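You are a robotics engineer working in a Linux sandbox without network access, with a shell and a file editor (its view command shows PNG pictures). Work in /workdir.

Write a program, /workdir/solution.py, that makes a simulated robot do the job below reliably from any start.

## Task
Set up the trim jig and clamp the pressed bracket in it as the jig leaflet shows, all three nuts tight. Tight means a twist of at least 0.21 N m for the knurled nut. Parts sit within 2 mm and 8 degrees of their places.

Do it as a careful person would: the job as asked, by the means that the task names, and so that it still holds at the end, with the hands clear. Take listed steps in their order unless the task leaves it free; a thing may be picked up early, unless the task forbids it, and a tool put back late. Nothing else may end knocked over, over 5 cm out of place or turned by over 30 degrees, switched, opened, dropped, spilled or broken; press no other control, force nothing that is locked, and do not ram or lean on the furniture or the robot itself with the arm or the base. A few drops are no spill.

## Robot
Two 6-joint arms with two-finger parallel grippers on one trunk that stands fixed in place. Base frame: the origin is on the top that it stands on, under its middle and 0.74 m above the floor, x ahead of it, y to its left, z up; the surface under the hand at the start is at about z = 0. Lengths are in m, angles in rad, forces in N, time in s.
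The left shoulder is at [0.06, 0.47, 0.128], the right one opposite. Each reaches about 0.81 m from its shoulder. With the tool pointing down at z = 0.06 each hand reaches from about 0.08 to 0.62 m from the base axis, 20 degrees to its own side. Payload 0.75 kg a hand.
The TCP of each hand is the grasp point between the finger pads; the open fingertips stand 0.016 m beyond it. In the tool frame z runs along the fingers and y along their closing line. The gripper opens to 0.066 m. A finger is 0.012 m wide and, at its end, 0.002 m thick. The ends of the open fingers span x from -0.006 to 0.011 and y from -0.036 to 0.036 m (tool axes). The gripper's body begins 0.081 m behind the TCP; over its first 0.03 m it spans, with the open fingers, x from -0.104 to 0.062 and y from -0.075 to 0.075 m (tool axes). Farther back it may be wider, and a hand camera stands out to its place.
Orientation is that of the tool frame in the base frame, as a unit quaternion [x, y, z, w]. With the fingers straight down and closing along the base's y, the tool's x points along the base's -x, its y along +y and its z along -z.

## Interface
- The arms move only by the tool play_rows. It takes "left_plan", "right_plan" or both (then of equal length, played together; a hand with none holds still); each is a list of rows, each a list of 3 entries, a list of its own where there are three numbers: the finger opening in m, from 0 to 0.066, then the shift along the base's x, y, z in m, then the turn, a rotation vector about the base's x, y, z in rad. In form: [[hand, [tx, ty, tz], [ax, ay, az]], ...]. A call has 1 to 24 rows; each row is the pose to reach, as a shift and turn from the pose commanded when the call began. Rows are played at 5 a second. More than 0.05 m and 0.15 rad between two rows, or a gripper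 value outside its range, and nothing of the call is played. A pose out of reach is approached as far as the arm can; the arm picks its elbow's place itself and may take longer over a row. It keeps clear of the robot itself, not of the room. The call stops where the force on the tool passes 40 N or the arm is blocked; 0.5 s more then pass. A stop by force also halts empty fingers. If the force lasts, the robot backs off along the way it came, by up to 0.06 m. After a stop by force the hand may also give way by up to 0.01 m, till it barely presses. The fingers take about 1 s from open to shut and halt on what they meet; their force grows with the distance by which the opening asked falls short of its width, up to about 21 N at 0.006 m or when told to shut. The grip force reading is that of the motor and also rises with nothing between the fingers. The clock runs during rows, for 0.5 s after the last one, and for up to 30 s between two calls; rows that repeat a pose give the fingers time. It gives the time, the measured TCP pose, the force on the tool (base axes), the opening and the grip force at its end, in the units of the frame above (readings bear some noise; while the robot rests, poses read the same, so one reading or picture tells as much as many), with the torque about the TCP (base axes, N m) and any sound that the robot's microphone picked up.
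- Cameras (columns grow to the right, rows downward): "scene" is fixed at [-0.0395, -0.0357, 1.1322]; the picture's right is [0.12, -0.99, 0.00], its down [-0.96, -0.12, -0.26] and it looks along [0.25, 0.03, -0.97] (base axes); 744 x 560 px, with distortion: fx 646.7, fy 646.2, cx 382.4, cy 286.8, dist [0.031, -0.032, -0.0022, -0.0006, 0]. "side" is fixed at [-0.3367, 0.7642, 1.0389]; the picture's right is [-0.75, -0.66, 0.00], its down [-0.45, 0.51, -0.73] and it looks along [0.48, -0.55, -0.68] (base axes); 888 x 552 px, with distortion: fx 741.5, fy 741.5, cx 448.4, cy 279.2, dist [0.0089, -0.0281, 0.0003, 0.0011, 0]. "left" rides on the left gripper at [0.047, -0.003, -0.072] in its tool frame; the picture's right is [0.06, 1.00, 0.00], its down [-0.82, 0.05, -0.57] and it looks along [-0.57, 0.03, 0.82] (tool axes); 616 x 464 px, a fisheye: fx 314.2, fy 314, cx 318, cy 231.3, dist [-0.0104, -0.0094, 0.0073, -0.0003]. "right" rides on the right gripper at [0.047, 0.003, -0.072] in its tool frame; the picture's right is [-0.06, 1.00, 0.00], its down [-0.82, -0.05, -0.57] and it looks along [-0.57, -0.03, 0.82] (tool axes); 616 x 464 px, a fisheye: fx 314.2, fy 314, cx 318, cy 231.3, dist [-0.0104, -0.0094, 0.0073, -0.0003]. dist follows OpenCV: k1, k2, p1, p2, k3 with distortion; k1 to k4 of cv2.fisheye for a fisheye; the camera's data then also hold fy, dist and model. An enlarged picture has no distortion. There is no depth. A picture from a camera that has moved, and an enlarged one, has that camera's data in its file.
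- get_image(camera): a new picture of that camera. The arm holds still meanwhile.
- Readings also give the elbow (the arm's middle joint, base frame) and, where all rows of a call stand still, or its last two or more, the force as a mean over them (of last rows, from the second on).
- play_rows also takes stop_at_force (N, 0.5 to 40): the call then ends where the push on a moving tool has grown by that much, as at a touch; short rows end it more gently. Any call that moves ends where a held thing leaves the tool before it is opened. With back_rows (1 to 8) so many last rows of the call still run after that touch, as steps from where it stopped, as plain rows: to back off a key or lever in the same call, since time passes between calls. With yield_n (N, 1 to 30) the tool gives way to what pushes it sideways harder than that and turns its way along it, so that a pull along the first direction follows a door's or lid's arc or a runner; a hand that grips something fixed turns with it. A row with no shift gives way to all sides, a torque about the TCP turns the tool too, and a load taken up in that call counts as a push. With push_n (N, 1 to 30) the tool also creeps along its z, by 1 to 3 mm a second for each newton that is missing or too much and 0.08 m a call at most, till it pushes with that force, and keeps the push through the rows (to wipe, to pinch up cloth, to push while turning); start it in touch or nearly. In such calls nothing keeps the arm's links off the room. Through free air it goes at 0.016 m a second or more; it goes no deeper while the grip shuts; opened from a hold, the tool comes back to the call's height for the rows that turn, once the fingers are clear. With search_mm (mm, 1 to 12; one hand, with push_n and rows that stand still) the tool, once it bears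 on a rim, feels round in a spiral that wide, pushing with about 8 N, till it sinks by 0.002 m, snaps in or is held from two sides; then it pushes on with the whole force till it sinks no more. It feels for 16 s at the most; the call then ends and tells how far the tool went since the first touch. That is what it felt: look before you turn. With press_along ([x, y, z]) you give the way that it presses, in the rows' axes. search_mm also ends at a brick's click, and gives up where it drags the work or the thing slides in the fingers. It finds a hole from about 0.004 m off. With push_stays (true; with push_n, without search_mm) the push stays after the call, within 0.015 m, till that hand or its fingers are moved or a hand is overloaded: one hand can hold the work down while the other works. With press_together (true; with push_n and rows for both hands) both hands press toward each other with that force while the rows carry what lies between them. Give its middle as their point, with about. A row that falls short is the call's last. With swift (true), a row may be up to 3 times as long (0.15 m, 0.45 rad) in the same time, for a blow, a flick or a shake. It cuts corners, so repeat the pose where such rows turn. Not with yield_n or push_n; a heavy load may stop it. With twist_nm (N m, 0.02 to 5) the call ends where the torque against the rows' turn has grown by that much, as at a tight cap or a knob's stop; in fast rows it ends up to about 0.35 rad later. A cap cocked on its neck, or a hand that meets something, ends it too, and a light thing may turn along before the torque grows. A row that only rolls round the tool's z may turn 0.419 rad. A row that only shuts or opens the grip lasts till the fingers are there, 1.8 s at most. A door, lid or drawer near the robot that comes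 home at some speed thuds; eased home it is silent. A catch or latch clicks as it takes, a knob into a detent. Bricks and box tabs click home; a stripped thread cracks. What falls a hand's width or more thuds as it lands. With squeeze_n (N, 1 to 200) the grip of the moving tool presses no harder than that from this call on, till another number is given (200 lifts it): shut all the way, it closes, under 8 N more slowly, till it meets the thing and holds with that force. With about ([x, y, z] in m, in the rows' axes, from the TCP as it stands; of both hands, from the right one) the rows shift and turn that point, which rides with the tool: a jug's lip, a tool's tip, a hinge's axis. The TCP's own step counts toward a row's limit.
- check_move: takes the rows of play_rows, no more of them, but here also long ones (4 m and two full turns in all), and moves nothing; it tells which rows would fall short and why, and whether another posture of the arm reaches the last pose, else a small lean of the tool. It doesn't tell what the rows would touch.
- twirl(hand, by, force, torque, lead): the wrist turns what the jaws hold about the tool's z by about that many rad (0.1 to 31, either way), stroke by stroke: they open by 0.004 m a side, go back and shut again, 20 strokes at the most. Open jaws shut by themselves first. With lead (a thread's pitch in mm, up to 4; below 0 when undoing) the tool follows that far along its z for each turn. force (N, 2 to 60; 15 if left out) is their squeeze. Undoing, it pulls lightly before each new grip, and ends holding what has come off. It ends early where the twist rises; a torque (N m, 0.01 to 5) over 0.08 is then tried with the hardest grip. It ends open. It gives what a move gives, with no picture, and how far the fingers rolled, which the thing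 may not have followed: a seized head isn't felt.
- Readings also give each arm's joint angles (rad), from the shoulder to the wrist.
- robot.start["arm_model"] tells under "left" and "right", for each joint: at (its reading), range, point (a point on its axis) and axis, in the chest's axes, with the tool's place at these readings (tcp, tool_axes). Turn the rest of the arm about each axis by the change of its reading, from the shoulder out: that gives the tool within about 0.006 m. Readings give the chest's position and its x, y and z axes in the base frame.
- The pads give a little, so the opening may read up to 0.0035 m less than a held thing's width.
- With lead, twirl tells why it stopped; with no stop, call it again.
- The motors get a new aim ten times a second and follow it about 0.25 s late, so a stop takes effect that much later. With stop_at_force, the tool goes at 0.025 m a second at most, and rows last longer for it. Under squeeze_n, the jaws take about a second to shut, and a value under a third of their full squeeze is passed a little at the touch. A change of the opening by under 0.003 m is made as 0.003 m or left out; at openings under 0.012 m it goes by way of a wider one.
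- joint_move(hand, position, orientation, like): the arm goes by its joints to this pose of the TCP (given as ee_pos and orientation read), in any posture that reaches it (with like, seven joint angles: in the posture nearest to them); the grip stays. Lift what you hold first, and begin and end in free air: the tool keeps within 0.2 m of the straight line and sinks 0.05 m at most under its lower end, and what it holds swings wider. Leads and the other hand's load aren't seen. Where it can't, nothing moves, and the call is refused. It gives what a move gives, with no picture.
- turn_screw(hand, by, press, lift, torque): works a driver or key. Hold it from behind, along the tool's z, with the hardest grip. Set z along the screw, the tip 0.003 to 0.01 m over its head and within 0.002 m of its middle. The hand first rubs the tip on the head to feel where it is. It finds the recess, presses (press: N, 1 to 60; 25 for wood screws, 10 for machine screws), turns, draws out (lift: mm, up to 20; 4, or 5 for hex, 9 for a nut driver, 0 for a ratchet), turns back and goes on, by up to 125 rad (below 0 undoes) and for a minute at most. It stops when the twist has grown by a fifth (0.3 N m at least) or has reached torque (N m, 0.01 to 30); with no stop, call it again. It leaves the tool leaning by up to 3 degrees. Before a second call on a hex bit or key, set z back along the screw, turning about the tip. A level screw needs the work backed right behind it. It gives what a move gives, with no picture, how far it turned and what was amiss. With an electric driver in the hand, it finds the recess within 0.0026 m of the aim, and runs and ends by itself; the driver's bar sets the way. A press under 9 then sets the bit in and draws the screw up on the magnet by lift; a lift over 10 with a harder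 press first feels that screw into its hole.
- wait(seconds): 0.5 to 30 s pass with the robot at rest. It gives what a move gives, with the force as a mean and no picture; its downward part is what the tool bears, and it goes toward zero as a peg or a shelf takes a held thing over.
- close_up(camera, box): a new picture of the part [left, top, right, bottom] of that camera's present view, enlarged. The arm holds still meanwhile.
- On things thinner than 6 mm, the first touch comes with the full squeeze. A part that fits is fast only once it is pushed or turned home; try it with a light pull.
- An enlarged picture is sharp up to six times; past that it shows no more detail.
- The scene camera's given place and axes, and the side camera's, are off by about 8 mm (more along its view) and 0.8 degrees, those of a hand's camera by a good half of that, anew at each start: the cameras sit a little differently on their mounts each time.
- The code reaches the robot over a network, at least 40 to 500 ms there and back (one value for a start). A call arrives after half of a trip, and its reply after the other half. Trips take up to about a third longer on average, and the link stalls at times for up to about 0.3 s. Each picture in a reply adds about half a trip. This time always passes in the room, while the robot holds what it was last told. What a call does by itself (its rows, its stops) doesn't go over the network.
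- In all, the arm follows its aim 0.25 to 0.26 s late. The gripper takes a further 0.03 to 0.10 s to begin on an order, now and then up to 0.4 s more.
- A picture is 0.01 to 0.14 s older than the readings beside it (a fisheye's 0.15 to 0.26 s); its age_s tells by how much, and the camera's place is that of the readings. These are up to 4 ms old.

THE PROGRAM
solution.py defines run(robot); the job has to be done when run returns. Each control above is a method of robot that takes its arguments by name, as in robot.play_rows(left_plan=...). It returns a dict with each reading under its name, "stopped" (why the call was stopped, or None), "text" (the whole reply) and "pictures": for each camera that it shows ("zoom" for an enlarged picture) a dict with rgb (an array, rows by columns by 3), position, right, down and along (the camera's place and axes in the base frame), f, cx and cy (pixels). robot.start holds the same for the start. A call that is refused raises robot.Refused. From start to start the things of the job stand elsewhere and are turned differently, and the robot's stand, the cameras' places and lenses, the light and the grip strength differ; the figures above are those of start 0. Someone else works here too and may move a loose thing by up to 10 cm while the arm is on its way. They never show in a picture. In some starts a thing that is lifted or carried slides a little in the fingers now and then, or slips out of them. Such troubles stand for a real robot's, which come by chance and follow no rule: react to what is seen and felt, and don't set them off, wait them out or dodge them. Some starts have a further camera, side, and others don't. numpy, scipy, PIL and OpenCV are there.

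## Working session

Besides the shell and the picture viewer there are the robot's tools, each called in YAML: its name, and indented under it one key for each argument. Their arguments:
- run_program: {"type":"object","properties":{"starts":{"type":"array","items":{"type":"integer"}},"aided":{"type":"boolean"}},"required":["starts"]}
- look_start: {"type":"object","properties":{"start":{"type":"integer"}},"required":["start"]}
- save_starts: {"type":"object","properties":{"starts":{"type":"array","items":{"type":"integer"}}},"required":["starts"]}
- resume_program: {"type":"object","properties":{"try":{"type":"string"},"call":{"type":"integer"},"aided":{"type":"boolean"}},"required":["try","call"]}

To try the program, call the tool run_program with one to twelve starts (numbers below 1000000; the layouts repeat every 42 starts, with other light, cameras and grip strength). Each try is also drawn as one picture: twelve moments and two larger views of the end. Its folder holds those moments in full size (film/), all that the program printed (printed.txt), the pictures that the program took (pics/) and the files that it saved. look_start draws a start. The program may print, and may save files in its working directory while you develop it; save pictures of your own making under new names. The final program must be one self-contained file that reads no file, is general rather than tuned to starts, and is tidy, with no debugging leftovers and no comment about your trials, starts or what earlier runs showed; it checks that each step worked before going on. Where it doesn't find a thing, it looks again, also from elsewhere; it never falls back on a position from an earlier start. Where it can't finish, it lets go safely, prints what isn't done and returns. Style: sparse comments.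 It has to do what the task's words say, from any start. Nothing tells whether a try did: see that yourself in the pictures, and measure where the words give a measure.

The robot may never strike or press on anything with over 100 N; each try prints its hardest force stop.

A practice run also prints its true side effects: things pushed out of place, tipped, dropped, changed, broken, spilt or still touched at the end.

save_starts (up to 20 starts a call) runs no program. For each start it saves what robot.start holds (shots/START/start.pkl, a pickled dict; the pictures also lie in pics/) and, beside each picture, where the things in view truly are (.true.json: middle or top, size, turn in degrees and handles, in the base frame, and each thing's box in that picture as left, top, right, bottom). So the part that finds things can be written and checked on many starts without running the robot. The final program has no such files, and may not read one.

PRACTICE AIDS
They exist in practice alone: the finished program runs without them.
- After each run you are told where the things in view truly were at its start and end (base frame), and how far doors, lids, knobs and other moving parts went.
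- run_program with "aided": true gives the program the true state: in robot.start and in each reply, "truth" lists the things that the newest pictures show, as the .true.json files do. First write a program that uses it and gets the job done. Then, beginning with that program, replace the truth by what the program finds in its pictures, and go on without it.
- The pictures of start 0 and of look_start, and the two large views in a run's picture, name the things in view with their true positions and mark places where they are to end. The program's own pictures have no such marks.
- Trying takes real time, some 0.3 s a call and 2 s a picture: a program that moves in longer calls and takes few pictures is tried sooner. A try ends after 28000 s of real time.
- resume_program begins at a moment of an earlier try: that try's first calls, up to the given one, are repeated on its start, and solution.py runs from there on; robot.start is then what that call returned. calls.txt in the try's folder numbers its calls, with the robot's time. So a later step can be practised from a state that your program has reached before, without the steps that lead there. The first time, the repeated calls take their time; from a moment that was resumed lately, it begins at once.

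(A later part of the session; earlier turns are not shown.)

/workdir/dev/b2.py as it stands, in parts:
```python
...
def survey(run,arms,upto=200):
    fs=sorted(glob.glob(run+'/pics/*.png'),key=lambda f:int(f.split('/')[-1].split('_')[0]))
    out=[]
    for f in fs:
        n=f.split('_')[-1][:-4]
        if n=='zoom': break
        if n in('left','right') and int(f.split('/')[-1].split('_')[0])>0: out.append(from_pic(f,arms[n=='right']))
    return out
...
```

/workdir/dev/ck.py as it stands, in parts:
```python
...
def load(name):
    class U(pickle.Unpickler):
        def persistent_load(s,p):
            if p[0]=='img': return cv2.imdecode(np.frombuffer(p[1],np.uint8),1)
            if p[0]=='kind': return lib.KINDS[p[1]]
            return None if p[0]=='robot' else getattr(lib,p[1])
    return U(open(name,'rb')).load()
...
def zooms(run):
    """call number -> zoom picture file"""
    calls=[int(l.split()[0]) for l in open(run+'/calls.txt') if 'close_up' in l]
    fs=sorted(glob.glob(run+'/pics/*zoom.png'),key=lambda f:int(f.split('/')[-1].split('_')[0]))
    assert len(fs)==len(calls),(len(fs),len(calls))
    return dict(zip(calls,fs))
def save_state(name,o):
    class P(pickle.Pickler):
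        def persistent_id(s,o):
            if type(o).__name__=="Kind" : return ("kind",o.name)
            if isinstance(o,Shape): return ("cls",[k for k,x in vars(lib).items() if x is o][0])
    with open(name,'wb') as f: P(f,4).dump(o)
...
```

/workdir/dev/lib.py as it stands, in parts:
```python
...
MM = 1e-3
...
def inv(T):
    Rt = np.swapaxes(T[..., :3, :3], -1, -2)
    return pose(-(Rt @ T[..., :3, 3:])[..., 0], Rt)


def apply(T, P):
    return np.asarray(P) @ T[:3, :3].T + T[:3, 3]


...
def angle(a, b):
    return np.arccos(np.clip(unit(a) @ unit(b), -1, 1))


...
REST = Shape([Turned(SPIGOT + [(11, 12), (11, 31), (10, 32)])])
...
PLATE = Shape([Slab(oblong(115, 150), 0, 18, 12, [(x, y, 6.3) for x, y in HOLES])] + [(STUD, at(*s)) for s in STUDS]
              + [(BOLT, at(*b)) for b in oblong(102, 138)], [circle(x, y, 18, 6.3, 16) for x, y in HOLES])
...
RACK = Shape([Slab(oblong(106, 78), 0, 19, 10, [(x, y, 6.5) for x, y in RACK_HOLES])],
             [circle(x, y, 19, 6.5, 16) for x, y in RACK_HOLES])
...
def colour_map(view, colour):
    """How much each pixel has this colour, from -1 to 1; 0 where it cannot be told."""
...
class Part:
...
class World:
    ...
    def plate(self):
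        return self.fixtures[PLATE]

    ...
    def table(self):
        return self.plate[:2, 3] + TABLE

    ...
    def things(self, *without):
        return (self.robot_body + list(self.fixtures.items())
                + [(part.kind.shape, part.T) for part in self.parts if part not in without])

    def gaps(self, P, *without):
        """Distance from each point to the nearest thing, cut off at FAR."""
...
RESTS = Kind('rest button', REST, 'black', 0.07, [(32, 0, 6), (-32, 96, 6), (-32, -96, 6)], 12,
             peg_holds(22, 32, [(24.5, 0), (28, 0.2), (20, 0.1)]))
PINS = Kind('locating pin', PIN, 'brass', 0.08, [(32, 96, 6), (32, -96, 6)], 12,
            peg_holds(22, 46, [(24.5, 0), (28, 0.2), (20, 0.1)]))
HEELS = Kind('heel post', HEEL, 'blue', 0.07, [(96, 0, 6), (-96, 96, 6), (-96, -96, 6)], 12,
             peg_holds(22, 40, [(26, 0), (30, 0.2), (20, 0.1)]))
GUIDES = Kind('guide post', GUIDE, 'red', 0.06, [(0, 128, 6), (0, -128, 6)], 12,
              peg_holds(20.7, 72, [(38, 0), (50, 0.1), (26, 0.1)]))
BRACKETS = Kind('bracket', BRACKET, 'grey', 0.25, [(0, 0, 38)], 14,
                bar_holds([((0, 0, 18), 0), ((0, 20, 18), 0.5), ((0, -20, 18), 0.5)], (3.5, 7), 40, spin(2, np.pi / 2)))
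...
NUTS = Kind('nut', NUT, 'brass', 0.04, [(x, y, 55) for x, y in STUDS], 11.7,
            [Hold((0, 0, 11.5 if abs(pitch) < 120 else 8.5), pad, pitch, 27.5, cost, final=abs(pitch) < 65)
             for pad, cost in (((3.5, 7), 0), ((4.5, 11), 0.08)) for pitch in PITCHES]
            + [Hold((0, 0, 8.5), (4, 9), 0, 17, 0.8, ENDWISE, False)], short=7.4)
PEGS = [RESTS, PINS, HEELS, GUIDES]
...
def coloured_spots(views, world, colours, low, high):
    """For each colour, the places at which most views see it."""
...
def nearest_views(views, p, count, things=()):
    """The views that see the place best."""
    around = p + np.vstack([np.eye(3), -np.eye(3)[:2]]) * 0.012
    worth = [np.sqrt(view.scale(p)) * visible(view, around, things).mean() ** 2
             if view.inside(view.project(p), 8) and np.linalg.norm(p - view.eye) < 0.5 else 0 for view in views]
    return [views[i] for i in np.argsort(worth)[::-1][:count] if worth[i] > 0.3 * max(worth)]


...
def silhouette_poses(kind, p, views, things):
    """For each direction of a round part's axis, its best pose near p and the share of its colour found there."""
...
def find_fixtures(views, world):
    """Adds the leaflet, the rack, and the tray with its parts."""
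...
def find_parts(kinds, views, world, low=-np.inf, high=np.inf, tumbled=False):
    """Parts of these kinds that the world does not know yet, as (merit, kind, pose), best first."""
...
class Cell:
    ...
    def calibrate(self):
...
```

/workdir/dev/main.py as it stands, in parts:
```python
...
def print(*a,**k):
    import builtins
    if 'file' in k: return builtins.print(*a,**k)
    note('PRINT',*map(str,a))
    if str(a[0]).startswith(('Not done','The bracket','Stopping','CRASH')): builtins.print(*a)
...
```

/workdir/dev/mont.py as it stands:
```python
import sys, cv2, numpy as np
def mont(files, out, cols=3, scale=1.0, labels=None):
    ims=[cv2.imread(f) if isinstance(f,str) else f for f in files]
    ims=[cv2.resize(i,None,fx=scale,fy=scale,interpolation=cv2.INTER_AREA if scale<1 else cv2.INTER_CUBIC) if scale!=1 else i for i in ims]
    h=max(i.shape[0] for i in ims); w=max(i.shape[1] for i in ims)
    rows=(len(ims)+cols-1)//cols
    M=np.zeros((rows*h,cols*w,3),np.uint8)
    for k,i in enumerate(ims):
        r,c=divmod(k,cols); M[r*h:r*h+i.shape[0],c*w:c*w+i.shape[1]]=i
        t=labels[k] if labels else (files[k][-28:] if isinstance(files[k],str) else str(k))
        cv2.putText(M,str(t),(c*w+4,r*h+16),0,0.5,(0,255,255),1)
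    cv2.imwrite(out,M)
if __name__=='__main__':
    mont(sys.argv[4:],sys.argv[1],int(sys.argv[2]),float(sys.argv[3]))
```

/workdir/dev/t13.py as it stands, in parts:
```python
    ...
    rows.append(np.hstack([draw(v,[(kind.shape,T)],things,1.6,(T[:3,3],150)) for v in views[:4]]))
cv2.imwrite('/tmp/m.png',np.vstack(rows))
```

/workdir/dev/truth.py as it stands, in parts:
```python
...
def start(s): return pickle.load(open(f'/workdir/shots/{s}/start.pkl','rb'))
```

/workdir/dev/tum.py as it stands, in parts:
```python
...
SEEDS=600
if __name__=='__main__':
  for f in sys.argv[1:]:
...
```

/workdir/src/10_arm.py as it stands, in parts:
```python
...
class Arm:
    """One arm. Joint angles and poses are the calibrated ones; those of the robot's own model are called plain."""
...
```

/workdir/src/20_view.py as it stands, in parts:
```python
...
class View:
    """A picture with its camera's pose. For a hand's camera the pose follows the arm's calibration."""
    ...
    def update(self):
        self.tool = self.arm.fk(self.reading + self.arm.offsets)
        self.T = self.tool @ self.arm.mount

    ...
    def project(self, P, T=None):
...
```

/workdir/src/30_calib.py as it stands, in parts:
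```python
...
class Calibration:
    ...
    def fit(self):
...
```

View /workdir/runs/045_start216/film.png

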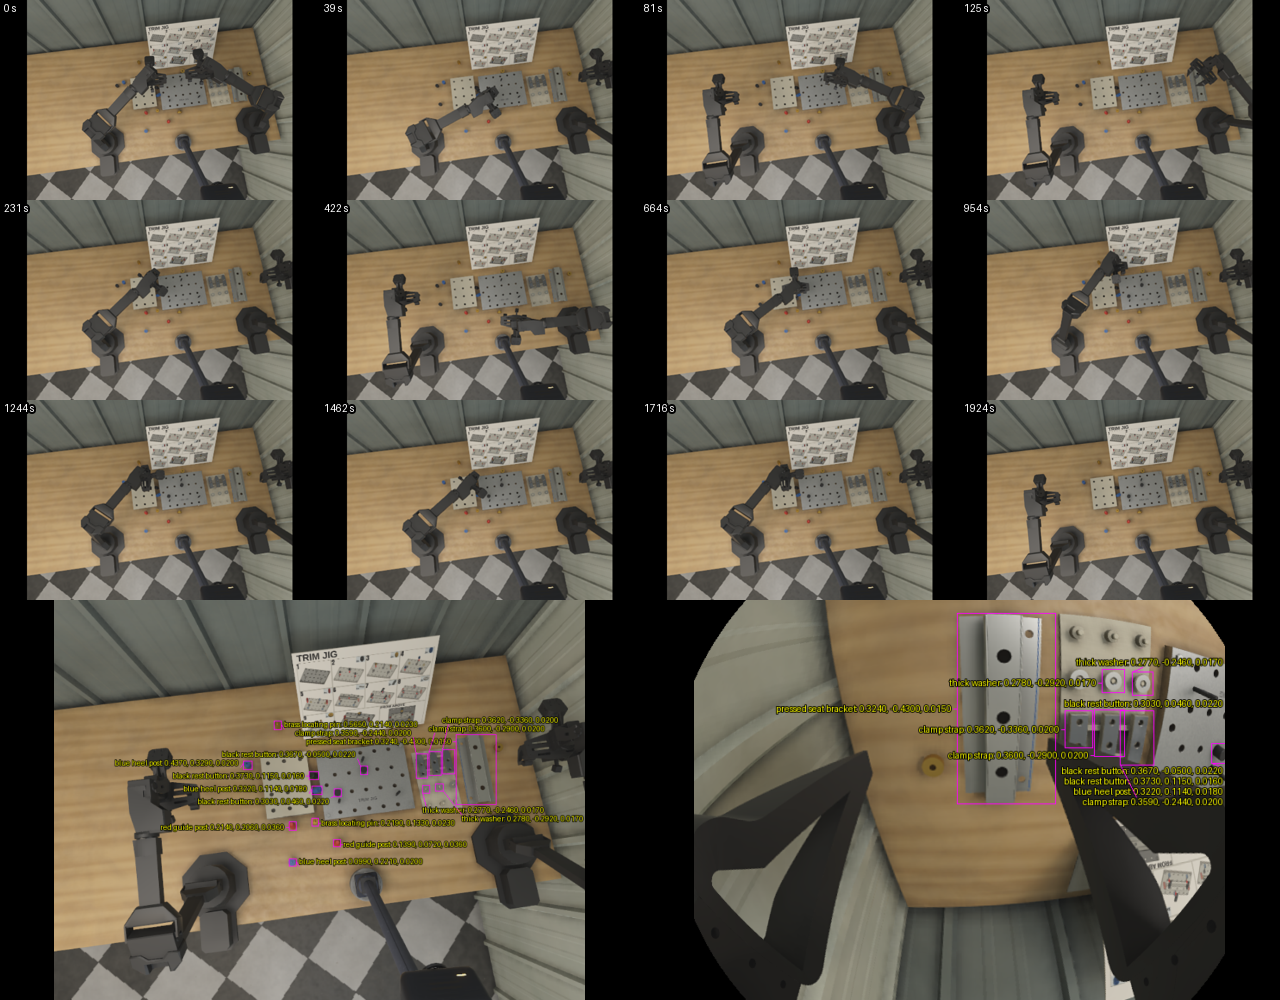

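```bash
cd /workdir; ls runs/045_start216/pics | grep png | head -60 | tr '\n' ' '; head -12 runs/045_start216/calls.txt | cut -c1-200; grep -n "get_image\|close_up" runs/045_start216/calls.txt | awk '{print $1}' | head -70 | tr '\n' ' '; cat dev/m18.py | head -30
```

```text
000_left.png 000_right.png 000_scene.png 000_side.png 003_scene.png 005_left.png 008_left.png 011_left.png 013_left.png 016_left.png 018_left.png 021_left.png 023_left.png 026_left.png 028_left.png 031_left.png 033_left.png 036_left.png 038_left.png 041_left.png 043_left.png 045_left.png 048_left.png 052_right.png 054_right.png 057_right.png 059_right.png 063_right.png 065_right.png 068_right.png 070_right.png 073_right.png 075_right.png 078_right.png 080_right.png 082_right.png 085_right.png 087_right.png 090_right.png 092_right.png 094_right.png 099_left.png 102_left.png 104_left.png 106_left.png 110_left.png 112_left.png 115_left.png 117_left.png 121_left.png 124_left.png 128_left.png 130_left.png 132_left.png 134_left.png 137_left.png 139_left.png 141_left.png 143_left.png 146_left.png 1 1.8 s joint_move
2 3.6 s joint_move
3 3.7 s get_image
4 7.8 s play_rows
5 7.9 s get_image
6 11.3 s play_rows
7 11.4 s get_image
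8 16.5 s play_rows
9 16.6 s get_image
10 20.4 s play_rows
11 20.4 s get_image
12 26.0 s play_rows
3:3 5:5 7:7 9:9 11:11 13:13 15:15 17:17 19:19 21:21 23:23 25:25 27:27 29:29 31:31 33:33 35:35 37:37 39:39 42:42 44:44 46:46 48:48 51:51 53:53 55:55 57:57 59:59 61:61 63:63 65:65 67:67 69:69 71:71 73:73 75:75 77:77 81:81 83:83 85:85 87:87 90:90 92:92 94:94 96:96 99:99 102:102 105:105 107:107 109:109 111:111 113:113 115:115 117:117 119:119 121:121 123:123 125:125 128:128 130:130 132:132 134:134 136:136 138:138 140:140 142:142 144:144 146:146 148:148 150:150 from ck import *
from m8 import cks
import time,sys,truth
NM={'bla':RESTS,'bra':PINS,'blu':HEELS,'red':GUIDES}
sel=[int(x) for x in sys.argv[1:]]
for s,f in cks():
    if sel and s not in sel: continue
    c,views,sc,tr=load(f); W=c.world; t=time.time()
    for a in c.arms: learn_tints(a,[v for v in views if v.arm is a],c.world.plate)
    find_fixtures(views,W); t1=time.time()
    F=find_round_parts([RESTS,PINS,HEELS,GUIDES,NUTS],views,W); tt=[x for x in truth.things(s) if x['name'][:3] in NM]; o=[]; ims=[]
    for m,k,T in F:
        p=apply(T,k.shape.middle); tilt=np.degrees(angle(T[:3,2],Z))
        mt=[x for x in tt if NM[x['name'][:3]] is k and np.linalg.norm(p-x['centre'])<0.018]
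        if mt: tt.remove(mt[0]); ok=abs(tilt-mt[0]['tilt'])<6 and abs(p[2]-mt[0]['centre'][2])<0.0025
        o.append('%s%.2f'%(k.name[0],m)+('' if mt and ok and tilt<1 else '(%.0f,%.0f,%.0f t%.0f%s)'%(*p*1e3,tilt,' ok' if mt and ok else ' TRUE %s'%mt[0]['tilt'] if mt else '')))
    print(s,'wall %.3f'%W.right_wall,'%.0f+%.0fs'%(t1-t,time.time()-t1),*o,'MISSED' if tt else '',[(x['name'][:3],x['centre'],x['tilt']) for x in tt] or '',flush=True)
```

save_starts:
  starts: [216,214]

```text
shots/216: start.pkl, pics/000_scene.true.json, pics/000_right.true.json, pics/000_left.true.json, pics/000_side.true.json
shots/214: start.pkl, pics/000_scene.true.json, pics/000_right.true.json, pics/000_left.true.json, pics/000_side.true.json
```

```bash
cd /workdir/dev; cat > replay.py <<'E'
from ck import *
import resource
def pic(f):
    d=json.load(open(f[:-4]+'.json')); d['rgb']=np.ascontiguousarray(cv2.imread(f)[:,:,::-1]); return d
class R:
    Refused=KeyError
    def __init__(s,start,files): s.start,s.files=start,files
    def get_image(s,camera):
        f=s.files.pop(0); assert camera in f,(camera,f); return {'pictures':{camera:pic(f)}}
def rss(): return round(resource.getrusage(0).ru_maxrss/1e3)
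def replay(run,s):
    files=[f for f in sorted(glob.glob(run+'/pics/*.png'),key=lambda f:int(f.split('/')[-1].split('_')[0])) if '/000_' not in f]
    robot=R(pickle.load(open('../shots/%d/start.pkl'%s,'rb')),files)
    Arm.sync=lambda s,q:None
    class J(Job):
        def travel(s,arm,q,opening=None,held=None,load=None): arm.width=0.066
    job=J(robot); return job,job.calibrate()
if __name__=='__main__':
    import sys
    lib.note=lambda *a:print(*a)
    print(rss()); job,views=replay(sys.argv[1],int(sys.argv[2])); W=job.world; print(len(views),rss(),job.robot.files[0])
    find_fixtures(views,W); print(rss())
    F=find_parts([BRACKETS],views,W,high=W.plate[:2,3]+(1,-0.15)); print(rss()); W.parts.append(Part(BRACKETS,F[0][2]))
    for m,k,T in find_parts(PEGS+[NUTS],views,W): print(k.name,round(m,2),apply(T,k.shape.middle)/MM,round(np.degrees(angle(T[:3,2],Z))))
    print(rss())
    for v in views: v.cache={}
    save_state('/tmp/r%s.pkl'%sys.argv[2],(job.arms[0].tints,))
E
python3 replay.py ../runs/045_start216 216
```

```text
125
36 170 ../runs/045_start216/pics/099_left.png
267
276
rest button 1.54 [293.63 367.21  16.09] 0
guide post 1.51 [141.49  71.33  36.02] 0
guide post 1.5 [215.14 205.73  36.15] 0
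rest button 1.48 [421.54 377.62  16.13] 0
heel post 1.37 [438.74 331.74  19.91] 0
locating pin 1.36 [567.13 217.36  22.98] 0
nut 1.35 [470.53 -69.72   8.45] 0
nut 1.35 [195.55  -8.46  13.94] 90
locating pin 1.35 [220.78 132.96  23.08] 0
heel post 1.35 [324.45 115.28  18.93] 40
heel post 1.32 [100.48 220.79  20.05] 0
nut 1.31 [ 393.35 -517.82    8.59] 0
rest button 1.0 [371.95 122.57  15.46] 79
rest button 0.94 [-13.8  403.36  57.23] 1
rest button 0.87 [704.77 355.66  34.59] 106
rest button 0.5 [698.16 356.72  44.7 ] 57
373
```

```bash
cd /workdir/dev; cat > t15.py <<'E'
from replay import *
job,views=replay('../runs/045_start216',216); W=job.world
find_fixtures(views,W)
save_state('/tmp/s216.pkl',(job.arms[0].tints,))
p=np.array([375,116.5,16])*MM
print([ (s is RACK,apply(inv(T),p)/MM) for s,T in W.fixtures.items() if s in (RACK,PLATE)])
vs=nearest_views(views,p,7,W.things())
def crop(v,im):
    u,w=v.project(p).astype(int); im=np.pad(im,((60,60),(60,60),(0,0))); return cv2.resize(im[w+20:w+100,u+20:u+100],(180,180),interpolation=cv2.INTER_CUBIC)
extra=[]
fs=job.robot.files[:8]
a=np.hstack([crop(v,bgr(v)) for v in vs]); b=np.hstack([crop(v,np.dstack([((colour_map(v,'black')/4096+1)*127).astype(np.uint8)]*3)) for v in vs])
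near=[View(pic(f),job.arms[0]) for f in job.robot.files[:4]]
for v in near: v.width=0.066
near=(near*2)[:len(vs)]
c=np.hstack([crop(v,bgr(v)) for v in near]); d=np.hstack([crop(v,np.dstack([((colour_map(v,'black')/4096+1)*127).astype(np.uint8)]*3)) for v in near])
cv2.imwrite('/tmp/m.png',np.vstack([a,b,c,d]))
print(coloured_spots(views,W,['black'],W.table[0],W.table[1])['black'])
for V in (vs,near[:4]):
  poses,ev,share=silhouette_poses(RESTS,p,V,W.things())
  for i in [0,len(poses)-1]+list(np.argsort(-ev)[:3]):
    T,s=fit(REST,poses[i],V[:5],[2*MM]*3+[0.03]*3,W.things())
    print(i,round(ev[i],1),round(share[i],2),apply(poses[i],REST.middle)/MM,round(W.gaps(apply(poses[i],RESTS.skin)).min()/MM,1),'->',round(s,2),apply(T,REST.middle)/MM,round(np.degrees(angle(T[:3,2],Z))))
E
python3 t15.py
```

```text
[(False, array([ 38.1 , 164.79,  16.  ])), (True, array([ 17.43, -93.47,  15.9 ]))]
[array([0.37, 0.12, 0.03]), array([0.29, 0.37, 0.02]), array([0.42, 0.38, 0.03]), array([-0.01,  0.39,  0.06]), array([-0.04, -0.24,  0.08]), array([-0.04,  0.12,  0.05]), array([0.7 , 0.36, 0.04]), array([0.69, 0.35, 0.05]), array([0.67, 0.35, 0.06]), array([0.66, 0.35, 0.08]), array([0.69, 0.29, 0.05]), array([-0.04, -0.1 ,  0.04])]
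0 209.3 0.92 [377.   118.5   12.33] -3.7 -> 0.35 [376.52 121.93  10.52] 2
151 209.8 0.92 [377.   118.5   23.67] 2.5 -> 0.29 [376.07 122.12  21.43] 178
55 249.0 0.9 [372.43 120.37  16.17] -0.3 -> 0.26 [373.49 119.21  17.18] 60
95 248.2 0.9 [380.18 120.33  18.  ] 0.1 -> 0.22 [381.9  122.33  16.13] 89
71 246.6 0.91 [382.07 120.27  17.05] 0.2 -> 0.29 [383.16 121.83  17.01] 74
0 224.5 0.95 [377.   118.5   12.33] -3.7 -> 0.32 [375.94 121.74  12.72] 3
151 223.9 0.95 [377.   118.5   23.67] 2.5 -> 0.26 [375.84 122.08  22.54] 179
95 261.3 0.94 [382.18 118.33  16.  ] -0.4 -> 0.29 [383.66 120.79  16.32] 89
83 259.2 0.94 [375.82 114.67  16.  ] 0.4 -> 0.24 [375.31 115.05  17.46] 90
84 259.0 0.93 [376.41 115.91  16.  ] -2.2 -> 0.29 [375.25 115.43  16.69] 91
```

View /tmp/m.png

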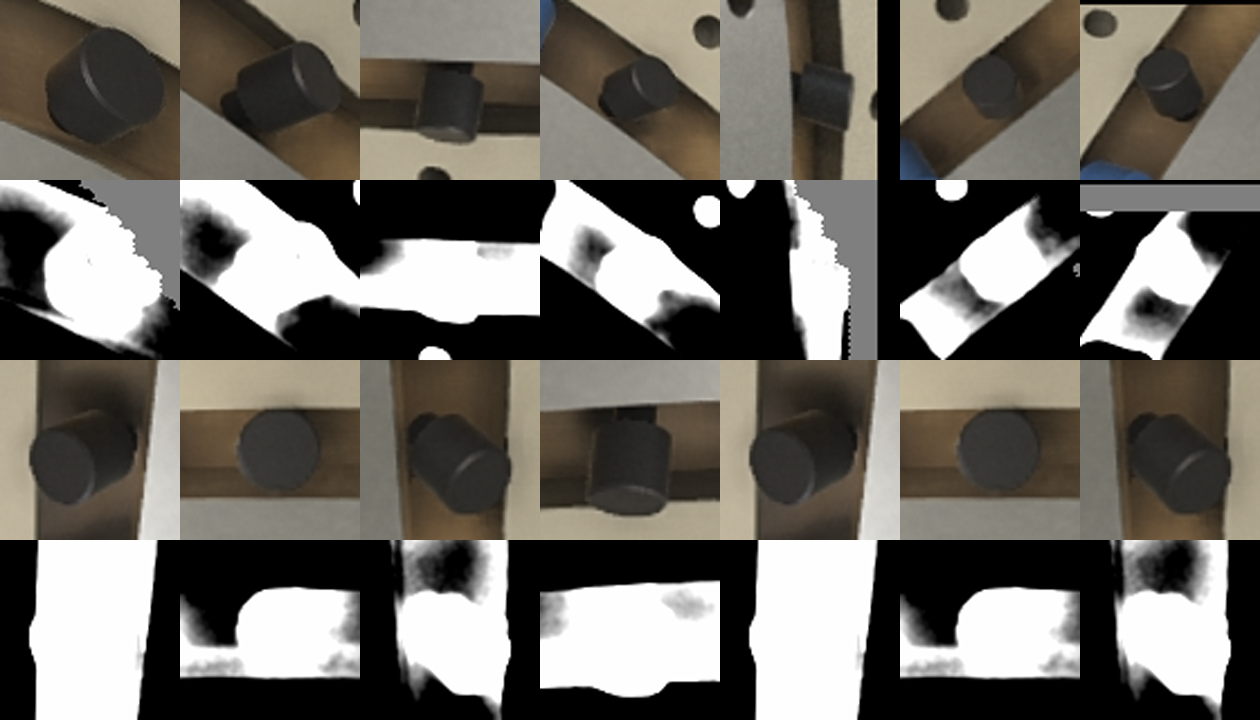

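```bash
cd /workdir; for r in runs/03[5-9]_* runs/04*; do n=$(ls $r/pics 2>/dev/null | grep -c png); echo -n "${r#runs/}:$n "; done; echo; ls shots | sort -n | tail -8 | tr '\n' ' '; cat dev/truth.py
```

```text
035_start0:45 035_start19:41 035_start2:41 035_start24:42 035_start3:41 035_start31:41 035_start5:41 035_start8:136 036_start0:126 036_start19:113 036_start3:123 036_start31:116 037_start0:42 038_start64:101 038_start66:108 038_start69:55 038_start76:269 039_start106:124 039_start108:124 039_start111:136 039_start118:129 039_start49:282 039_start52:125 039_start56:141 039_start75:154 040_start128:363 040_start130:850 040_start131:234 040_start132:1051 041_start135:249 041_start137:221 041_start138:171 041_start139:140 041_start141:156 041_start142:162 041_start143:193 041_start144:150 042_start146:618 042_start147:146 042_start149:164 042_start151:396 042_start152:166 042_start154:138 042_start155:131 042_start156:156 043_start158:510 043_start161:138 043_start162:143 043_start163:165 043_start164:223 043_start165:159 043_start166:137 043_start167:145 044_start169:128 044_start171:127 044_start173:136 044_start176:154 045_start210:47 045_start211:115 045_start212:116 045_start213:50 045_start214:119 045_start215:143 045_start216:366 045_start217:44 045_start218:45 045_start219:46 045_start220:42 045_start221:48 
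54 55 56 57 58 59 214 216 import json,glob,pickle
def things(s):
    out={}
    for f in sorted(glob.glob(f'/workdir/shots/{s}/pics/*.true.json')):
        for t in json.load(open(f))['things']:
            out[(t['name'],tuple(t['centre'] if 'centre' in t else t.get('top')))]=t
    return list(out.values())
def start(s): return pickle.load(open(f'/workdir/shots/{s}/start.pkl','rb'))
```

save_starts:
  starts: [64,66,69,76,75,106,108,111,118,128,130,131,132,135,137,138,139,141,142,143]

```text
shots/64: start.pkl, pics/000_scene.true.json, pics/000_right.true.json, pics/000_left.true.json, pics/000_side.true.json
shots/66: start.pkl, pics/000_scene.true.json, pics/000_right.true.json, pics/000_left.true.json, pics/000_side.true.json
shots/69: start.pkl, pics/000_scene.true.json, pics/000_right.true.json, pics/000_left.true.json, pics/000_side.true.json
shots/76: start.pkl, pics/000_scene.true.json, pics/000_right.true.json, pics/000_left.true.json, pics/000_side.true.json
shots/75: start.pkl, pics/000_scene.true.json, pics/000_right.true.json, pics/000_left.true.json, pics/000_side.true.json
shots/106: start.pkl, pics/000_scene.true.json, pics/000_right.true.json, pics/000_left.true.json, pics/000_side.true.json
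shots/108: start.pkl, pics/000_scene.true.json, pics/000_right.true.json, pics/000_left.true.json, pics/000_side.true.json
shots/111: start.pkl, pics/000_scene.true.json, pics/000_right.true.json, pics/000_left.true.json, pics/000_side.true.json
shots/118: start.pkl, pics/000_scene.true.json, pics/000_right.true.json, pics/000_left.true.json, pics/000_side.true.json
shots/128: start.pkl, pics/000_scene.true.json, pics/000_right.true.json, pics/000_left.true.json, pics/000_side.true.json
shots/130: start.pkl, pics/000_scene.true.json, pics/000_right.true.json, pics/000_left.true.json, pics/000_side.true.json
shots/131: start.pkl, pics/000_scene.true.json, pics/000_right.true.json, pics/000_left.true.json, pics/000_side.true.json
shots/132: start.pkl, pics/000_scene.true.json, pics/000_right.true.json, pics/000_left.true.json, pics/000_side.true.json
shots/135: start.pkl, pics/000_scene.true.json, pics/000_right.true.json, pics/000_left.true.json, pics/000_side.true.json
shots/137: start.pkl, pics/000_scene.true.json, pics/000_right.true.json, pics/000_left.true.json, pics/000_side.true.json
shots/138: start.pkl, pics/000_scene.true.json, pics/000_right.true.json, pics/000_left.true.json, pics/000_side.true.json
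shots/139: start.pkl, pics/000_scene.true.json, pics/000_right.true.json, pics/000_left.true.json, pics/000_side.true.json
shots/141: start.pkl, pics/000_scene.true.json, pics/000_right.true.json, pics/000_left.true.json, pics/000_side.true.json
shots/142: start.pkl, pics/000_scene.true.json, pics/000_right.true.json, pics/000_left.true.json, pics/000_side.true.json
shots/143: start.pkl, pics/000_scene.true.json, pics/000_right.true.json, pics/000_left.true.json, pics/000_side.true.json
```

save_starts:
  starts: [144,146,147,149,151,152,154,155,156,158,161,162,163,164,165,166,167,169,171,173]

```text
shots/144: start.pkl, pics/000_scene.true.json, pics/000_right.true.json, pics/000_left.true.json, pics/000_side.true.json
shots/146: start.pkl, pics/000_scene.true.json, pics/000_right.true.json, pics/000_left.true.json, pics/000_side.true.json
shots/147: start.pkl, pics/000_scene.true.json, pics/000_right.true.json, pics/000_left.true.json, pics/000_side.true.json
shots/149: start.pkl, pics/000_scene.true.json, pics/000_right.true.json, pics/000_left.true.json, pics/000_side.true.json
shots/151: start.pkl, pics/000_scene.true.json, pics/000_right.true.json, pics/000_left.true.json, pics/000_side.true.json
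shots/152: start.pkl, pics/000_scene.true.json, pics/000_right.true.json, pics/000_left.true.json, pics/000_side.true.json
shots/154: start.pkl, pics/000_scene.true.json, pics/000_right.true.json, pics/000_left.true.json, pics/000_side.true.json
shots/155: start.pkl, pics/000_scene.true.json, pics/000_right.true.json, pics/000_left.true.json, pics/000_side.true.json
shots/156: start.pkl, pics/000_scene.true.json, pics/000_right.true.json, pics/000_left.true.json, pics/000_side.true.json
shots/158: start.pkl, pics/000_scene.true.json, pics/000_right.true.json, pics/000_left.true.json, pics/000_side.true.json
shots/161: start.pkl, pics/000_scene.true.json, pics/000_right.true.json, pics/000_left.true.json, pics/000_side.true.json
shots/162: start.pkl, pics/000_scene.true.json, pics/000_right.true.json, pics/000_left.true.json, pics/000_side.true.json
shots/163: start.pkl, pics/000_scene.true.json, pics/000_right.true.json, pics/000_left.true.json, pics/000_side.true.json
shots/164: start.pkl, pics/000_scene.true.json, pics/000_right.true.json, pics/000_left.true.json, pics/000_side.true.json
shots/165: start.pkl, pics/000_scene.true.json, pics/000_right.true.json, pics/000_left.true.json, pics/000_side.true.json
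shots/166: start.pkl, pics/000_scene.true.json, pics/000_right.true.json, pics/000_left.true.json, pics/000_side.true.json
shots/167: start.pkl, pics/000_scene.true.json, pics/000_right.true.json, pics/000_left.true.json, pics/000_side.true.json
shots/169: start.pkl, pics/000_scene.true.json, pics/000_right.true.json, pics/000_left.true.json, pics/000_side.true.json
shots/171: start.pkl, pics/000_scene.true.json, pics/000_right.true.json, pics/000_left.true.json, pics/000_side.true.json
shots/173: start.pkl, pics/000_scene.true.json, pics/000_right.true.json, pics/000_left.true.json, pics/000_side.true.json
```

save_starts:
  starts: [176,210,211,212,213,215,217,218,219,220,221]

```text
shots/176: start.pkl, pics/000_scene.true.json, pics/000_right.true.json, pics/000_left.true.json, pics/000_side.true.json
shots/210: start.pkl, pics/000_scene.true.json, pics/000_right.true.json, pics/000_left.true.json, pics/000_side.true.json
shots/211: start.pkl, pics/000_scene.true.json, pics/000_right.true.json, pics/000_left.true.json, pics/000_side.true.json
shots/212: start.pkl, pics/000_scene.true.json, pics/000_right.true.json, pics/000_left.true.json, pics/000_side.true.json
shots/213: start.pkl, pics/000_scene.true.json, pics/000_right.true.json, pics/000_left.true.json, pics/000_side.true.json
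shots/215: start.pkl, pics/000_scene.true.json, pics/000_right.true.json, pics/000_left.true.json, pics/000_side.true.json
shots/217: start.pkl, pics/000_scene.true.json, pics/000_right.true.json, pics/000_left.true.json, pics/000_side.true.json
shots/218: start.pkl, pics/000_scene.true.json, pics/000_right.true.json, pics/000_left.true.json, pics/000_side.true.json
shots/219: start.pkl, pics/000_scene.true.json, pics/000_right.true.json, pics/000_left.true.json, pics/000_side.true.json
shots/220: start.pkl, pics/000_scene.true.json, pics/000_right.true.json, pics/000_left.true.json, pics/000_side.true.json
shots/221: start.pkl, pics/000_scene.true.json, pics/000_right.true.json, pics/000_left.true.json, pics/000_side.true.json
```

```bash
cd /workdir/dev; mkdir -p ../bench; cat > mkbench.py <<'E'
from replay import *
import sys,os
lib.note=lambda *a:0
_pic=pic
for run in sys.argv[1:]:
    s=int(run.split('start')[1])
    try:
        files=[f for f in sorted(glob.glob(run+'/pics/*.png'),key=lambda f:int(f.split('/')[-1].split('_')[0])) if '/000_' not in f]
        job,views=replay(run,s); W=job.world
        find_fixtures(views,W)
        F=find_parts([BRACKETS],views,W,high=W.plate[:2,3]+(1,-0.15)); W.parts.append(Part(BRACKETS,F[0][2]))
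        for a in job.arms: a.robot=None; a.reply=None
        vs=[dict({k:x for k,x in v.__dict__.items() if k not in('cache','rgb')},file=f) for v,f in zip(views,files[1:])]
        save_state('../bench/%d.pkl'%s,(job.arms,W,vs))
        print(s,len(views),'bracket %.2f'%F[0][0],len(W.fixtures),flush=True)
    except Exception as e: print(s,'ERR',repr(e)[:100],flush=True)
E
ls -d ../runs/038_* ../runs/039_* ../runs/04* > /tmp/all; split -n l/2 /tmp/all /tmp/all_; (OMP_NUM_THREADS=1 OPENBLAS_NUM_THREADS=1 python3 mkbench.py $(cat /tmp/all_aa) > /tmp/b1 2>&1 &  OMP_NUM_THREADS=1 OPENBLAS_NUM_THREADS=1 python3 mkbench.py $(cat /tmp/all_ab) > /tmp/b2 2>&1; wait); cat /tmp/b1 /tmp/b2 | tr '\n' ';'; python3 -c "
import truth
print(truth.things(216)[0])"
```

```text
Still running in the background as job /tmp/bash_jobs.1000/456e4570889b (pid 17548).
```

```bash
cd /workdir; grep -n -i "stop\|force" runs/045_start214/calls.txt | cut -c1-220 | head -20; cat /tmp/b1 /tmp/b2 | tr '\n' ';'
```

```text
64 35 bracket 1.25 4;66 ERR AssertionError(('right', '../runs/038_start66/pics/101_left.png'));69 ERR AssertionError(('right', '../runs/038_start69/pics/046_left.png'));76 ERR AssertionError(('right', '../runs/038_start76/pics/048_left.png'));106 37 bracket 1.31 4;108 38 bracket 1.29 4;111 32 bracket 1.19 4;118 36 bracket 1.32 4;49 36 bracket 1.24 4;52 36 bracket 1.38 4;56 37 bracket 1.31 4;75 37 bracket 1.17 4;128 36 bracket 1.28 4;130 36 bracket 1.26 4;131 36 bracket 1.31 4;132 36 bracket 1.28 4;135 38 bracket 1.34 4;137 36 bracket 1.23 4;138 37 bracket 1.25 4;139 36 bracket 1.27 4;141 36 bracket 1.27 4;142 36 bracket 1.37 4;143 36 bracket 1.32 4;154 38 bracket 1.33 4;155 36 bracket 1.24 4;156 38 bracket 1.31 4;158 38 bracket 1.10 4;161 36 bracket 1.24 4;162 36 bracket 1.31 4;163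 37 bracket 1.23 4;164 37 bracket 1.29 4;165 36 bracket 1.37 4;166 36 bracket 1.24 4;167 36 bracket 1.23 4;169 36 bracket 1.39 4;171 36 bracket 1.41 4;173 36 bracket 1.25 4;176 36 bracket 1.16 4;210 36 bracket 1.27 4;211 36 bracket 1.32 4;212 36 bracket 1.22 4;213 36 bracket 1.34 4;214 36 bracket 1.29 4;215 36 bracket 1.30 4;
```

View /workdir/runs/045_start214/film.png

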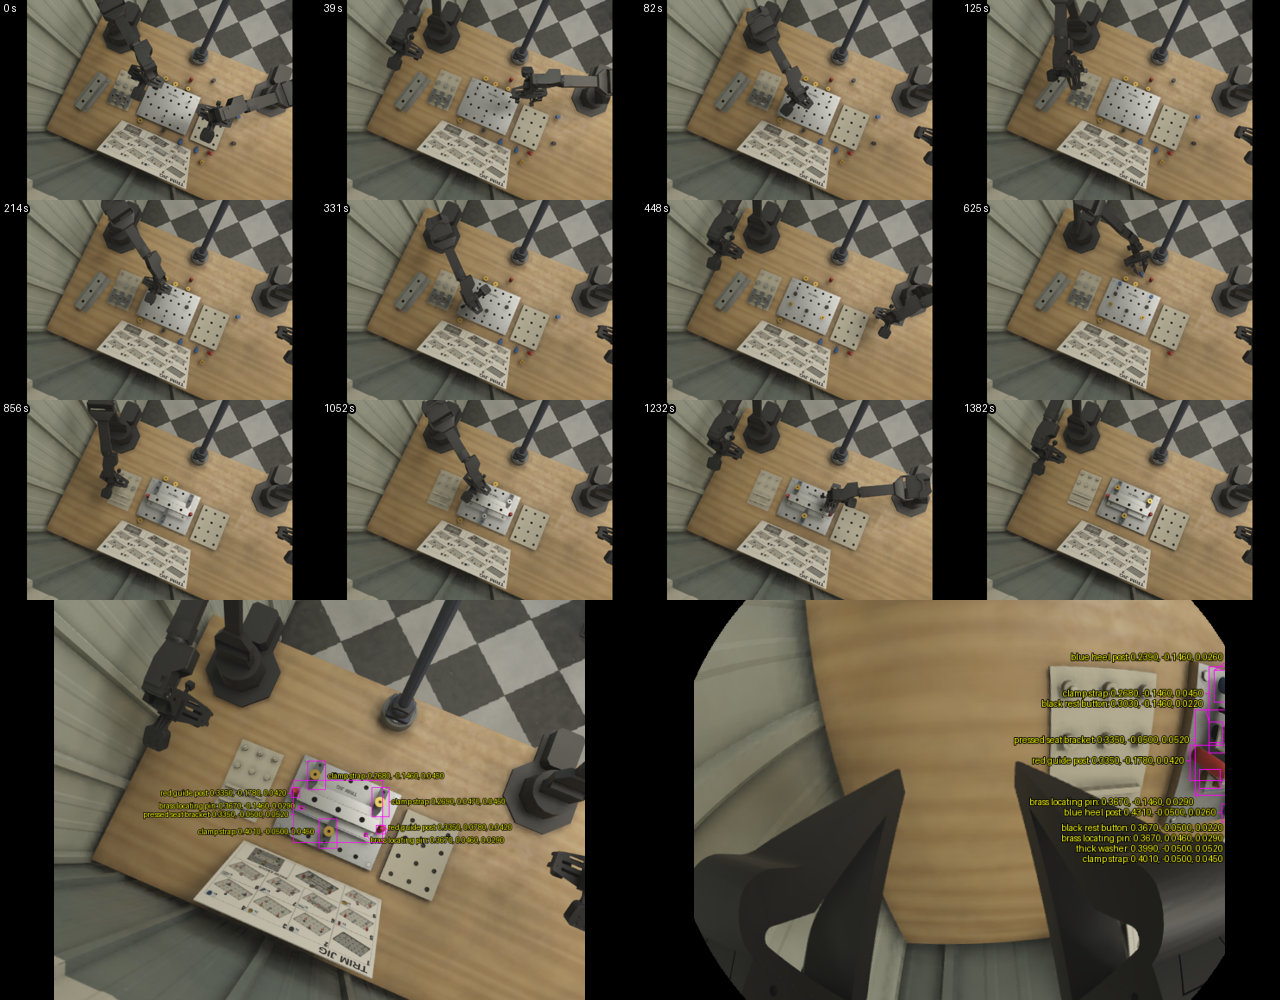

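```bash
cd /workdir; grep -n "joint_move" runs/045_start214/calls.txt | tr '\n' ';'; echo; grep -c . runs/045_start214/calls.txt; awk '{t=$2; if (NR>1) d=t-p; p=t; print $1,t,$4,d}' runs/045_start214/calls.txt | grep close_up | awk '{printf "%s@%s ",$1,$2}'; ls runs/045_start214/film
```

```text
1:1 1.8 s joint_move;2:2 3.5 s joint_move;475:475 1055.4 s joint_move;543:543 1174.8 s joint_move;608:608 1304.6 s joint_move;643:643 1347.3 s joint_move;647:647 1351.4 s joint_move;
667
79@166.3 86@176.3 92@187.4 96@199.1 106@214.1 116@229.3 118@232.9 125@242.7 131@254.3 133@257.5 139@269.0 149@407.9 152@418.1 162@430.8 169@443.1 171@447.8 177@456.7 188@472.9 191@504.5 198@518.3 203@524.4 207@539.8 215@556.1 221@567.5 225@588.2 232@602.2 237@608.3 241@623.3 249@637.9 257@651.3 260@661.2 267@671.0 273@682.2 275@685.9 282@696.5 293@712.9 296@721.2 302@731.7 310@744.9 313@754.1 320@763.9 326@775.0 329@782.6 337@795.5 348@815.9 351@822.7 357@832.0 363@843.2 365@850.5 373@864.3 379@875.1 382@884.0 390@897.6 399@911.5 402@919.1 408@928.3 415@940.1 417@944.6 423@952.2 432@966.6 435@974.3 476@1055.5 479@1063.1 485@1070.8 492@1083.4 494@1085.8 544@1174.9 547@1183.0 555@1197.9 565@1213.5 568@1222.9 609@1304.7 612@1313.6 628@1330.7 630@1333.3 644@1347.3 650@1360.3 666@1377.2 00_0s.png
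01_39s.png
02_82s.png
03_125s.png
04_214s.png
05_331s.png
06_448s.png
07_625s.png
08_856s.png
09_1052s.png
10_1232s.png
11_1382s.png
```

```bash
cd /workdir; sed -n 608,667p runs/045_start214/calls.txt | awk '{printf "%s:%s:%s ",$1,$2,substr($4,1,5)}'; cd dev; python3 - <<'E'
from ck import *
z=zooms('../runs/045_start214'); ims=[]
for c in (612,628,630,644,650,666):
    d=json.load(open(z[c][:-4]+'.json')); print(c,np.array(d['position']).round(3),np.array(d['along']).round(2),np.array(d['right']).round(2)); ims.append(cv2.resize(cv2.imread(z[c]),(210,210)))
cv2.imwrite('/tmp/m.png',np.hstack(ims))
E
```

```text
608:1304.6:joint 609:1304.7:close 610:1309.9:play_ 611:1313.5:play_ 612:1313.6:close 613:1315.1:play_ 614:1316.5:play_ 615:1317.5:play_ 616:1318.5:play_ 617:1319.5:play_ 618:1320.5:play_ 619:1321.5:play_ 620:1322.5:play_ 621:1323.5:play_ 622:1324.5:play_ 623:1325.5:play_ 624:1326.7:play_ 625:1327.7:play_ 626:1328.7:play_ 627:1330.6:play_ 628:1330.7:close 629:1333.2:play_ 630:1333.3:close 631:1334.8:play_ 632:1336.2:play_ 633:1337.2:play_ 634:1338.2:play_ 635:1339.1:play_ 636:1340.1:play_ 637:1341.1:play_ 638:1342.1:play_ 639:1343.1:play_ 640:1344.1:play_ 641:1345.1:play_ 642:1346.5:play_ 643:1347.3:joint 644:1347.3:close 645:1348.8:play_ 646:1350.2:play_ 647:1351.4:joint 648:1355.8:play_ 649:1360.2:play_ 650:1360.3:close 651:1361.8:play_ 652:1363.2:play_ 653:1364.2:play_ 654:1365.2:play_ 655:1366.2:play_ 656:1367.2:play_ 657:1368.2:play_ 658:1369.2:play_ 659:1370.2:play_ 660:1371.1:play_ 661:1372.1:play_ 662:1373.1:play_ 663:1374.1:play_ 664:1375.1:play_ 665:1377.1:play_ 666:1377.2:close 667:1381.5:play_ 612 [ 0.26 -0.19  0.19] [ 0.03  0.63 -0.78] [-0.97  0.21  0.13]
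628 [ 0.24 -0.18  0.19] [ 0.3   0.51 -0.81] [-0.72  0.67  0.15]
630 [ 0.39 -0.1   0.19] [ 0.06  0.63 -0.77] [-0.96  0.25  0.13]
644 [ 0.38 -0.1   0.14] [ 0.3   0.47 -0.83] [-0.72  0.68  0.13]
650 [0.23 0.06 0.18] [ 0.51 -0.33 -0.79] [ 0.54  0.84 -0.  ]
666 [0.25 0.08 0.19] [ 0.24 -0.55 -0.8 ] [0.93 0.36 0.03]
```

View /tmp/m.png

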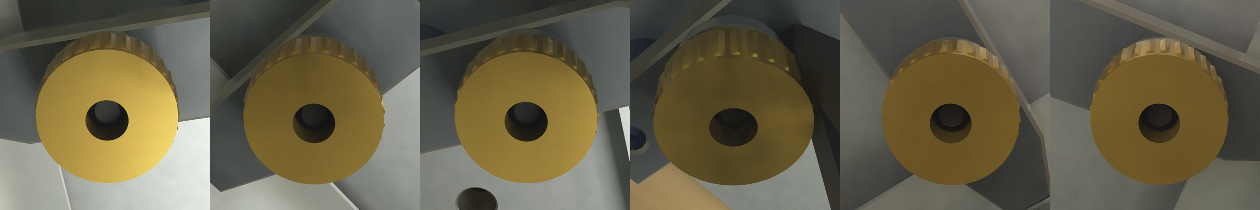

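```bash
cd /workdir/dev; cat > bench.py <<'E'
from ck import *
import sys,truth,time,resource,os
lib.note=lambda *a:0
NM={'bla':RESTS,'bra':PINS,'blu':HEELS,'red':GUIDES}
def loadb(s):
    arms,W,vs=load('../bench/%d.pkl'%s); views=[]
    for d in vs:
        v=View.__new__(View); v.__dict__.update(d); v.cache={}; v.rgb=np.ascontiguousarray(cv2.imread(d['file'])[:,:,::-1]); views.append(v)
    return arms,W,views
def starts(): return sorted(int(os.path.basename(f)[:-4]) for f in glob.glob('../bench/*.pkl'))
if __name__=='__main__':
  kinds={'black':[RESTS],'all':PEGS+[NUTS]}[sys.argv[1]]
  sel=[int(x) for x in sys.argv[2:]] if not sys.argv[2].startswith('h') else starts()[int(sys.argv[2][1])::2]
  for s in sel:
    arms,W,views=loadb(s); t=time.time()
    F=find_parts(kinds,views,W); tt=[x for x in truth.things(s) if NM.get(x['name'][:3]) in kinds and 'nut' not in x['name']]; o=[]; ghosts=[0]; nuts=[]
    for m,k,T in F:
        p=apply(T,k.shape.middle); tilt=np.degrees(angle(T[:3,2],Z))
        if k is NUTS: nuts.append('%.2f'%m); continue
        mt=[x for x in tt if NM[x['name'][:3]] is k and np.linalg.norm(p-x['centre'])<0.02]
        if mt:
            tt.remove(mt[0]); ok=abs(tilt-mt[0]['tilt'])<8 and abs(p[2]-mt[0]['centre'][2])<0.003
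            if not ok or m<1.3 or len(kinds)==1: o.append('%s%.2f'%(k.name[0],m)+('' if ok else '(t%.0f TRUE %.0f)'%(tilt,mt[0]['tilt'])))
        else: ghosts.append(m)
    print(s,*o,'| ghost %.2f'%max(ghosts),*(['nuts']+nuts[:4] if nuts else []),*(['MISSED',[(x['name'][:3],x['centre'],x['tilt']) for x in tt]] if tt else []),flush=True)
  print('rss',resource.getrusage(0).ru_maxrss//1000)
E
cat > par.sh <<'E'
export OMP_NUM_THREADS=1 OPENBLAS_NUM_THREADS=1
python3 bench.py $1 h0 > /tmp/$2_0 2>&1 & python3 bench.py $1 h1 > /tmp/$2_1 2>&1; wait; sort -n /tmp/$2_0 /tmp/$2_1 > /tmp/$2
E
sleep 150; tail -n 7 /tmp/b1 /tmp/b2 | tr '\n' ';'; pgrep -f mkbench
```

```text
==> /tmp/b1 <==;143 36 bracket 1.32 4;144 36 bracket 1.37 4;146 36 bracket 1.35 4;147 36 bracket 1.27 4;149 36 bracket 1.27 4;151 36 bracket 1.26 4;152 36 bracket 1.20 4;;==> /tmp/b2 <==;215 36 bracket 1.30 4;216 36 bracket 1.30 4;217 36 bracket 1.21 4;218 36 bracket 1.16 4;219 37 bracket 1.41 4;220 34 bracket 1.19 4;221 36 bracket 1.29 4;
```

```bash
cd /workdir/dev; time sh par.sh black base; cat /tmp/base | sed 's/ | ghost/ |/' | tr '\n' ';'
```

```text
rss 266;rss 270;49 r1.51 r1.38 r1.35 | 0.91;52 r1.46 r1.38 r1.35 | 0.92;56 r1.50 r1.45 r1.45 | 0.95;64 r1.45 r1.41 r1.20(t48 TRUE 39) | 0.96;75 r1.41 r1.41 r1.39 | 0.93;106 r1.50 r1.49 r1.36 | 0.84;108 r1.48 r1.45 r1.11 | 0.94;111 r1.41 r1.30 r0.96(t90 TRUE 36) | 0.89;118 r1.45 r1.41 r1.38 | 0.90;128 r1.49 r1.43 r1.43 | 0.83;130 r1.46 r1.45 r1.44 | 0.94;131 r1.46 r1.45 r1.33 | 1.00;132 r1.52 r1.45 r0.99(t109 TRUE 36) | 0.88;135 r1.46 r1.42 r1.40 | 0.95;137 r1.50 r1.48 r1.40 | 0.96;138 r1.48 r1.47 r1.46 | 0.93;139 r1.48 r1.48 r1.44 | 0.93;141 r1.48 r1.47 r1.45 | 0.97;142 r1.46 r1.44 r1.41 | 0.99;143 r1.51 r1.49 r1.47 | 0.97;144 r1.45 r1.44 r1.42 | 0.89;146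 r1.51 r1.51 r1.48 | 0.85;147 r1.48 r1.47 r1.43 | 0.94;149 r1.49 r1.46 r1.22 | 0.91;151 r1.44 r1.42 r1.31 | 0.91;152 r1.44 r1.44 r1.43 | 0.78;154 r1.50 r1.46 r1.46 | 0.90;155 r1.45 r1.42 r1.39 | 0.92;156 r1.50 r1.50 r1.33 | 0.92;158 r1.50 r1.42 r1.34 | 0.97;161 r1.42 r1.41 r1.38 | 0.93;162 r1.46 r1.46 r0.99(t78 TRUE 0) | 0.99;163 r1.42 r1.39 r1.19 | 0.96;164 r1.45 r1.37 r1.34 | 0.89;165 r1.55 r1.52 r1.50 | 0.93;166 r1.50 r1.49 r1.47 | 1.00;167 r1.48 r1.46 r1.33 | 0.95;169 r1.55 r1.53 r1.49 | 0.80;171 r1.48 r1.44 r1.43 | 0.99;173 r1.47 r1.43 r1.34 | 0.97;176 r1.49 r1.48 r1.41 | 0.90;210 r1.55 r1.52 r1.46 | 0.90;211 r1.52 r1.51 r1.48 | 0.97;212 r1.46 r1.42 r1.40 | 0.81;213 r1.41 r1.38 r1.37 | 0.92;214 r1.50 r1.49 r1.45 | 0.92;215 r1.48 r1.45 r1.38 | 0.98;216 r1.54 r1.48 r1.00(t79 TRUE 36) | 0.94;217 r1.44 r1.36 r1.31 | 0.96;218 r1.48 r1.45 r1.43 | 0.88;219 r1.47 r1.41 r1.32 | 0.93;220 r1.53 r1.49 r1.38 | 0.94;221 r1.50 r1.44 r1.40 | 0.89;
real	2m39.148s
user	5m9.705s
sys	0m1.151s
```

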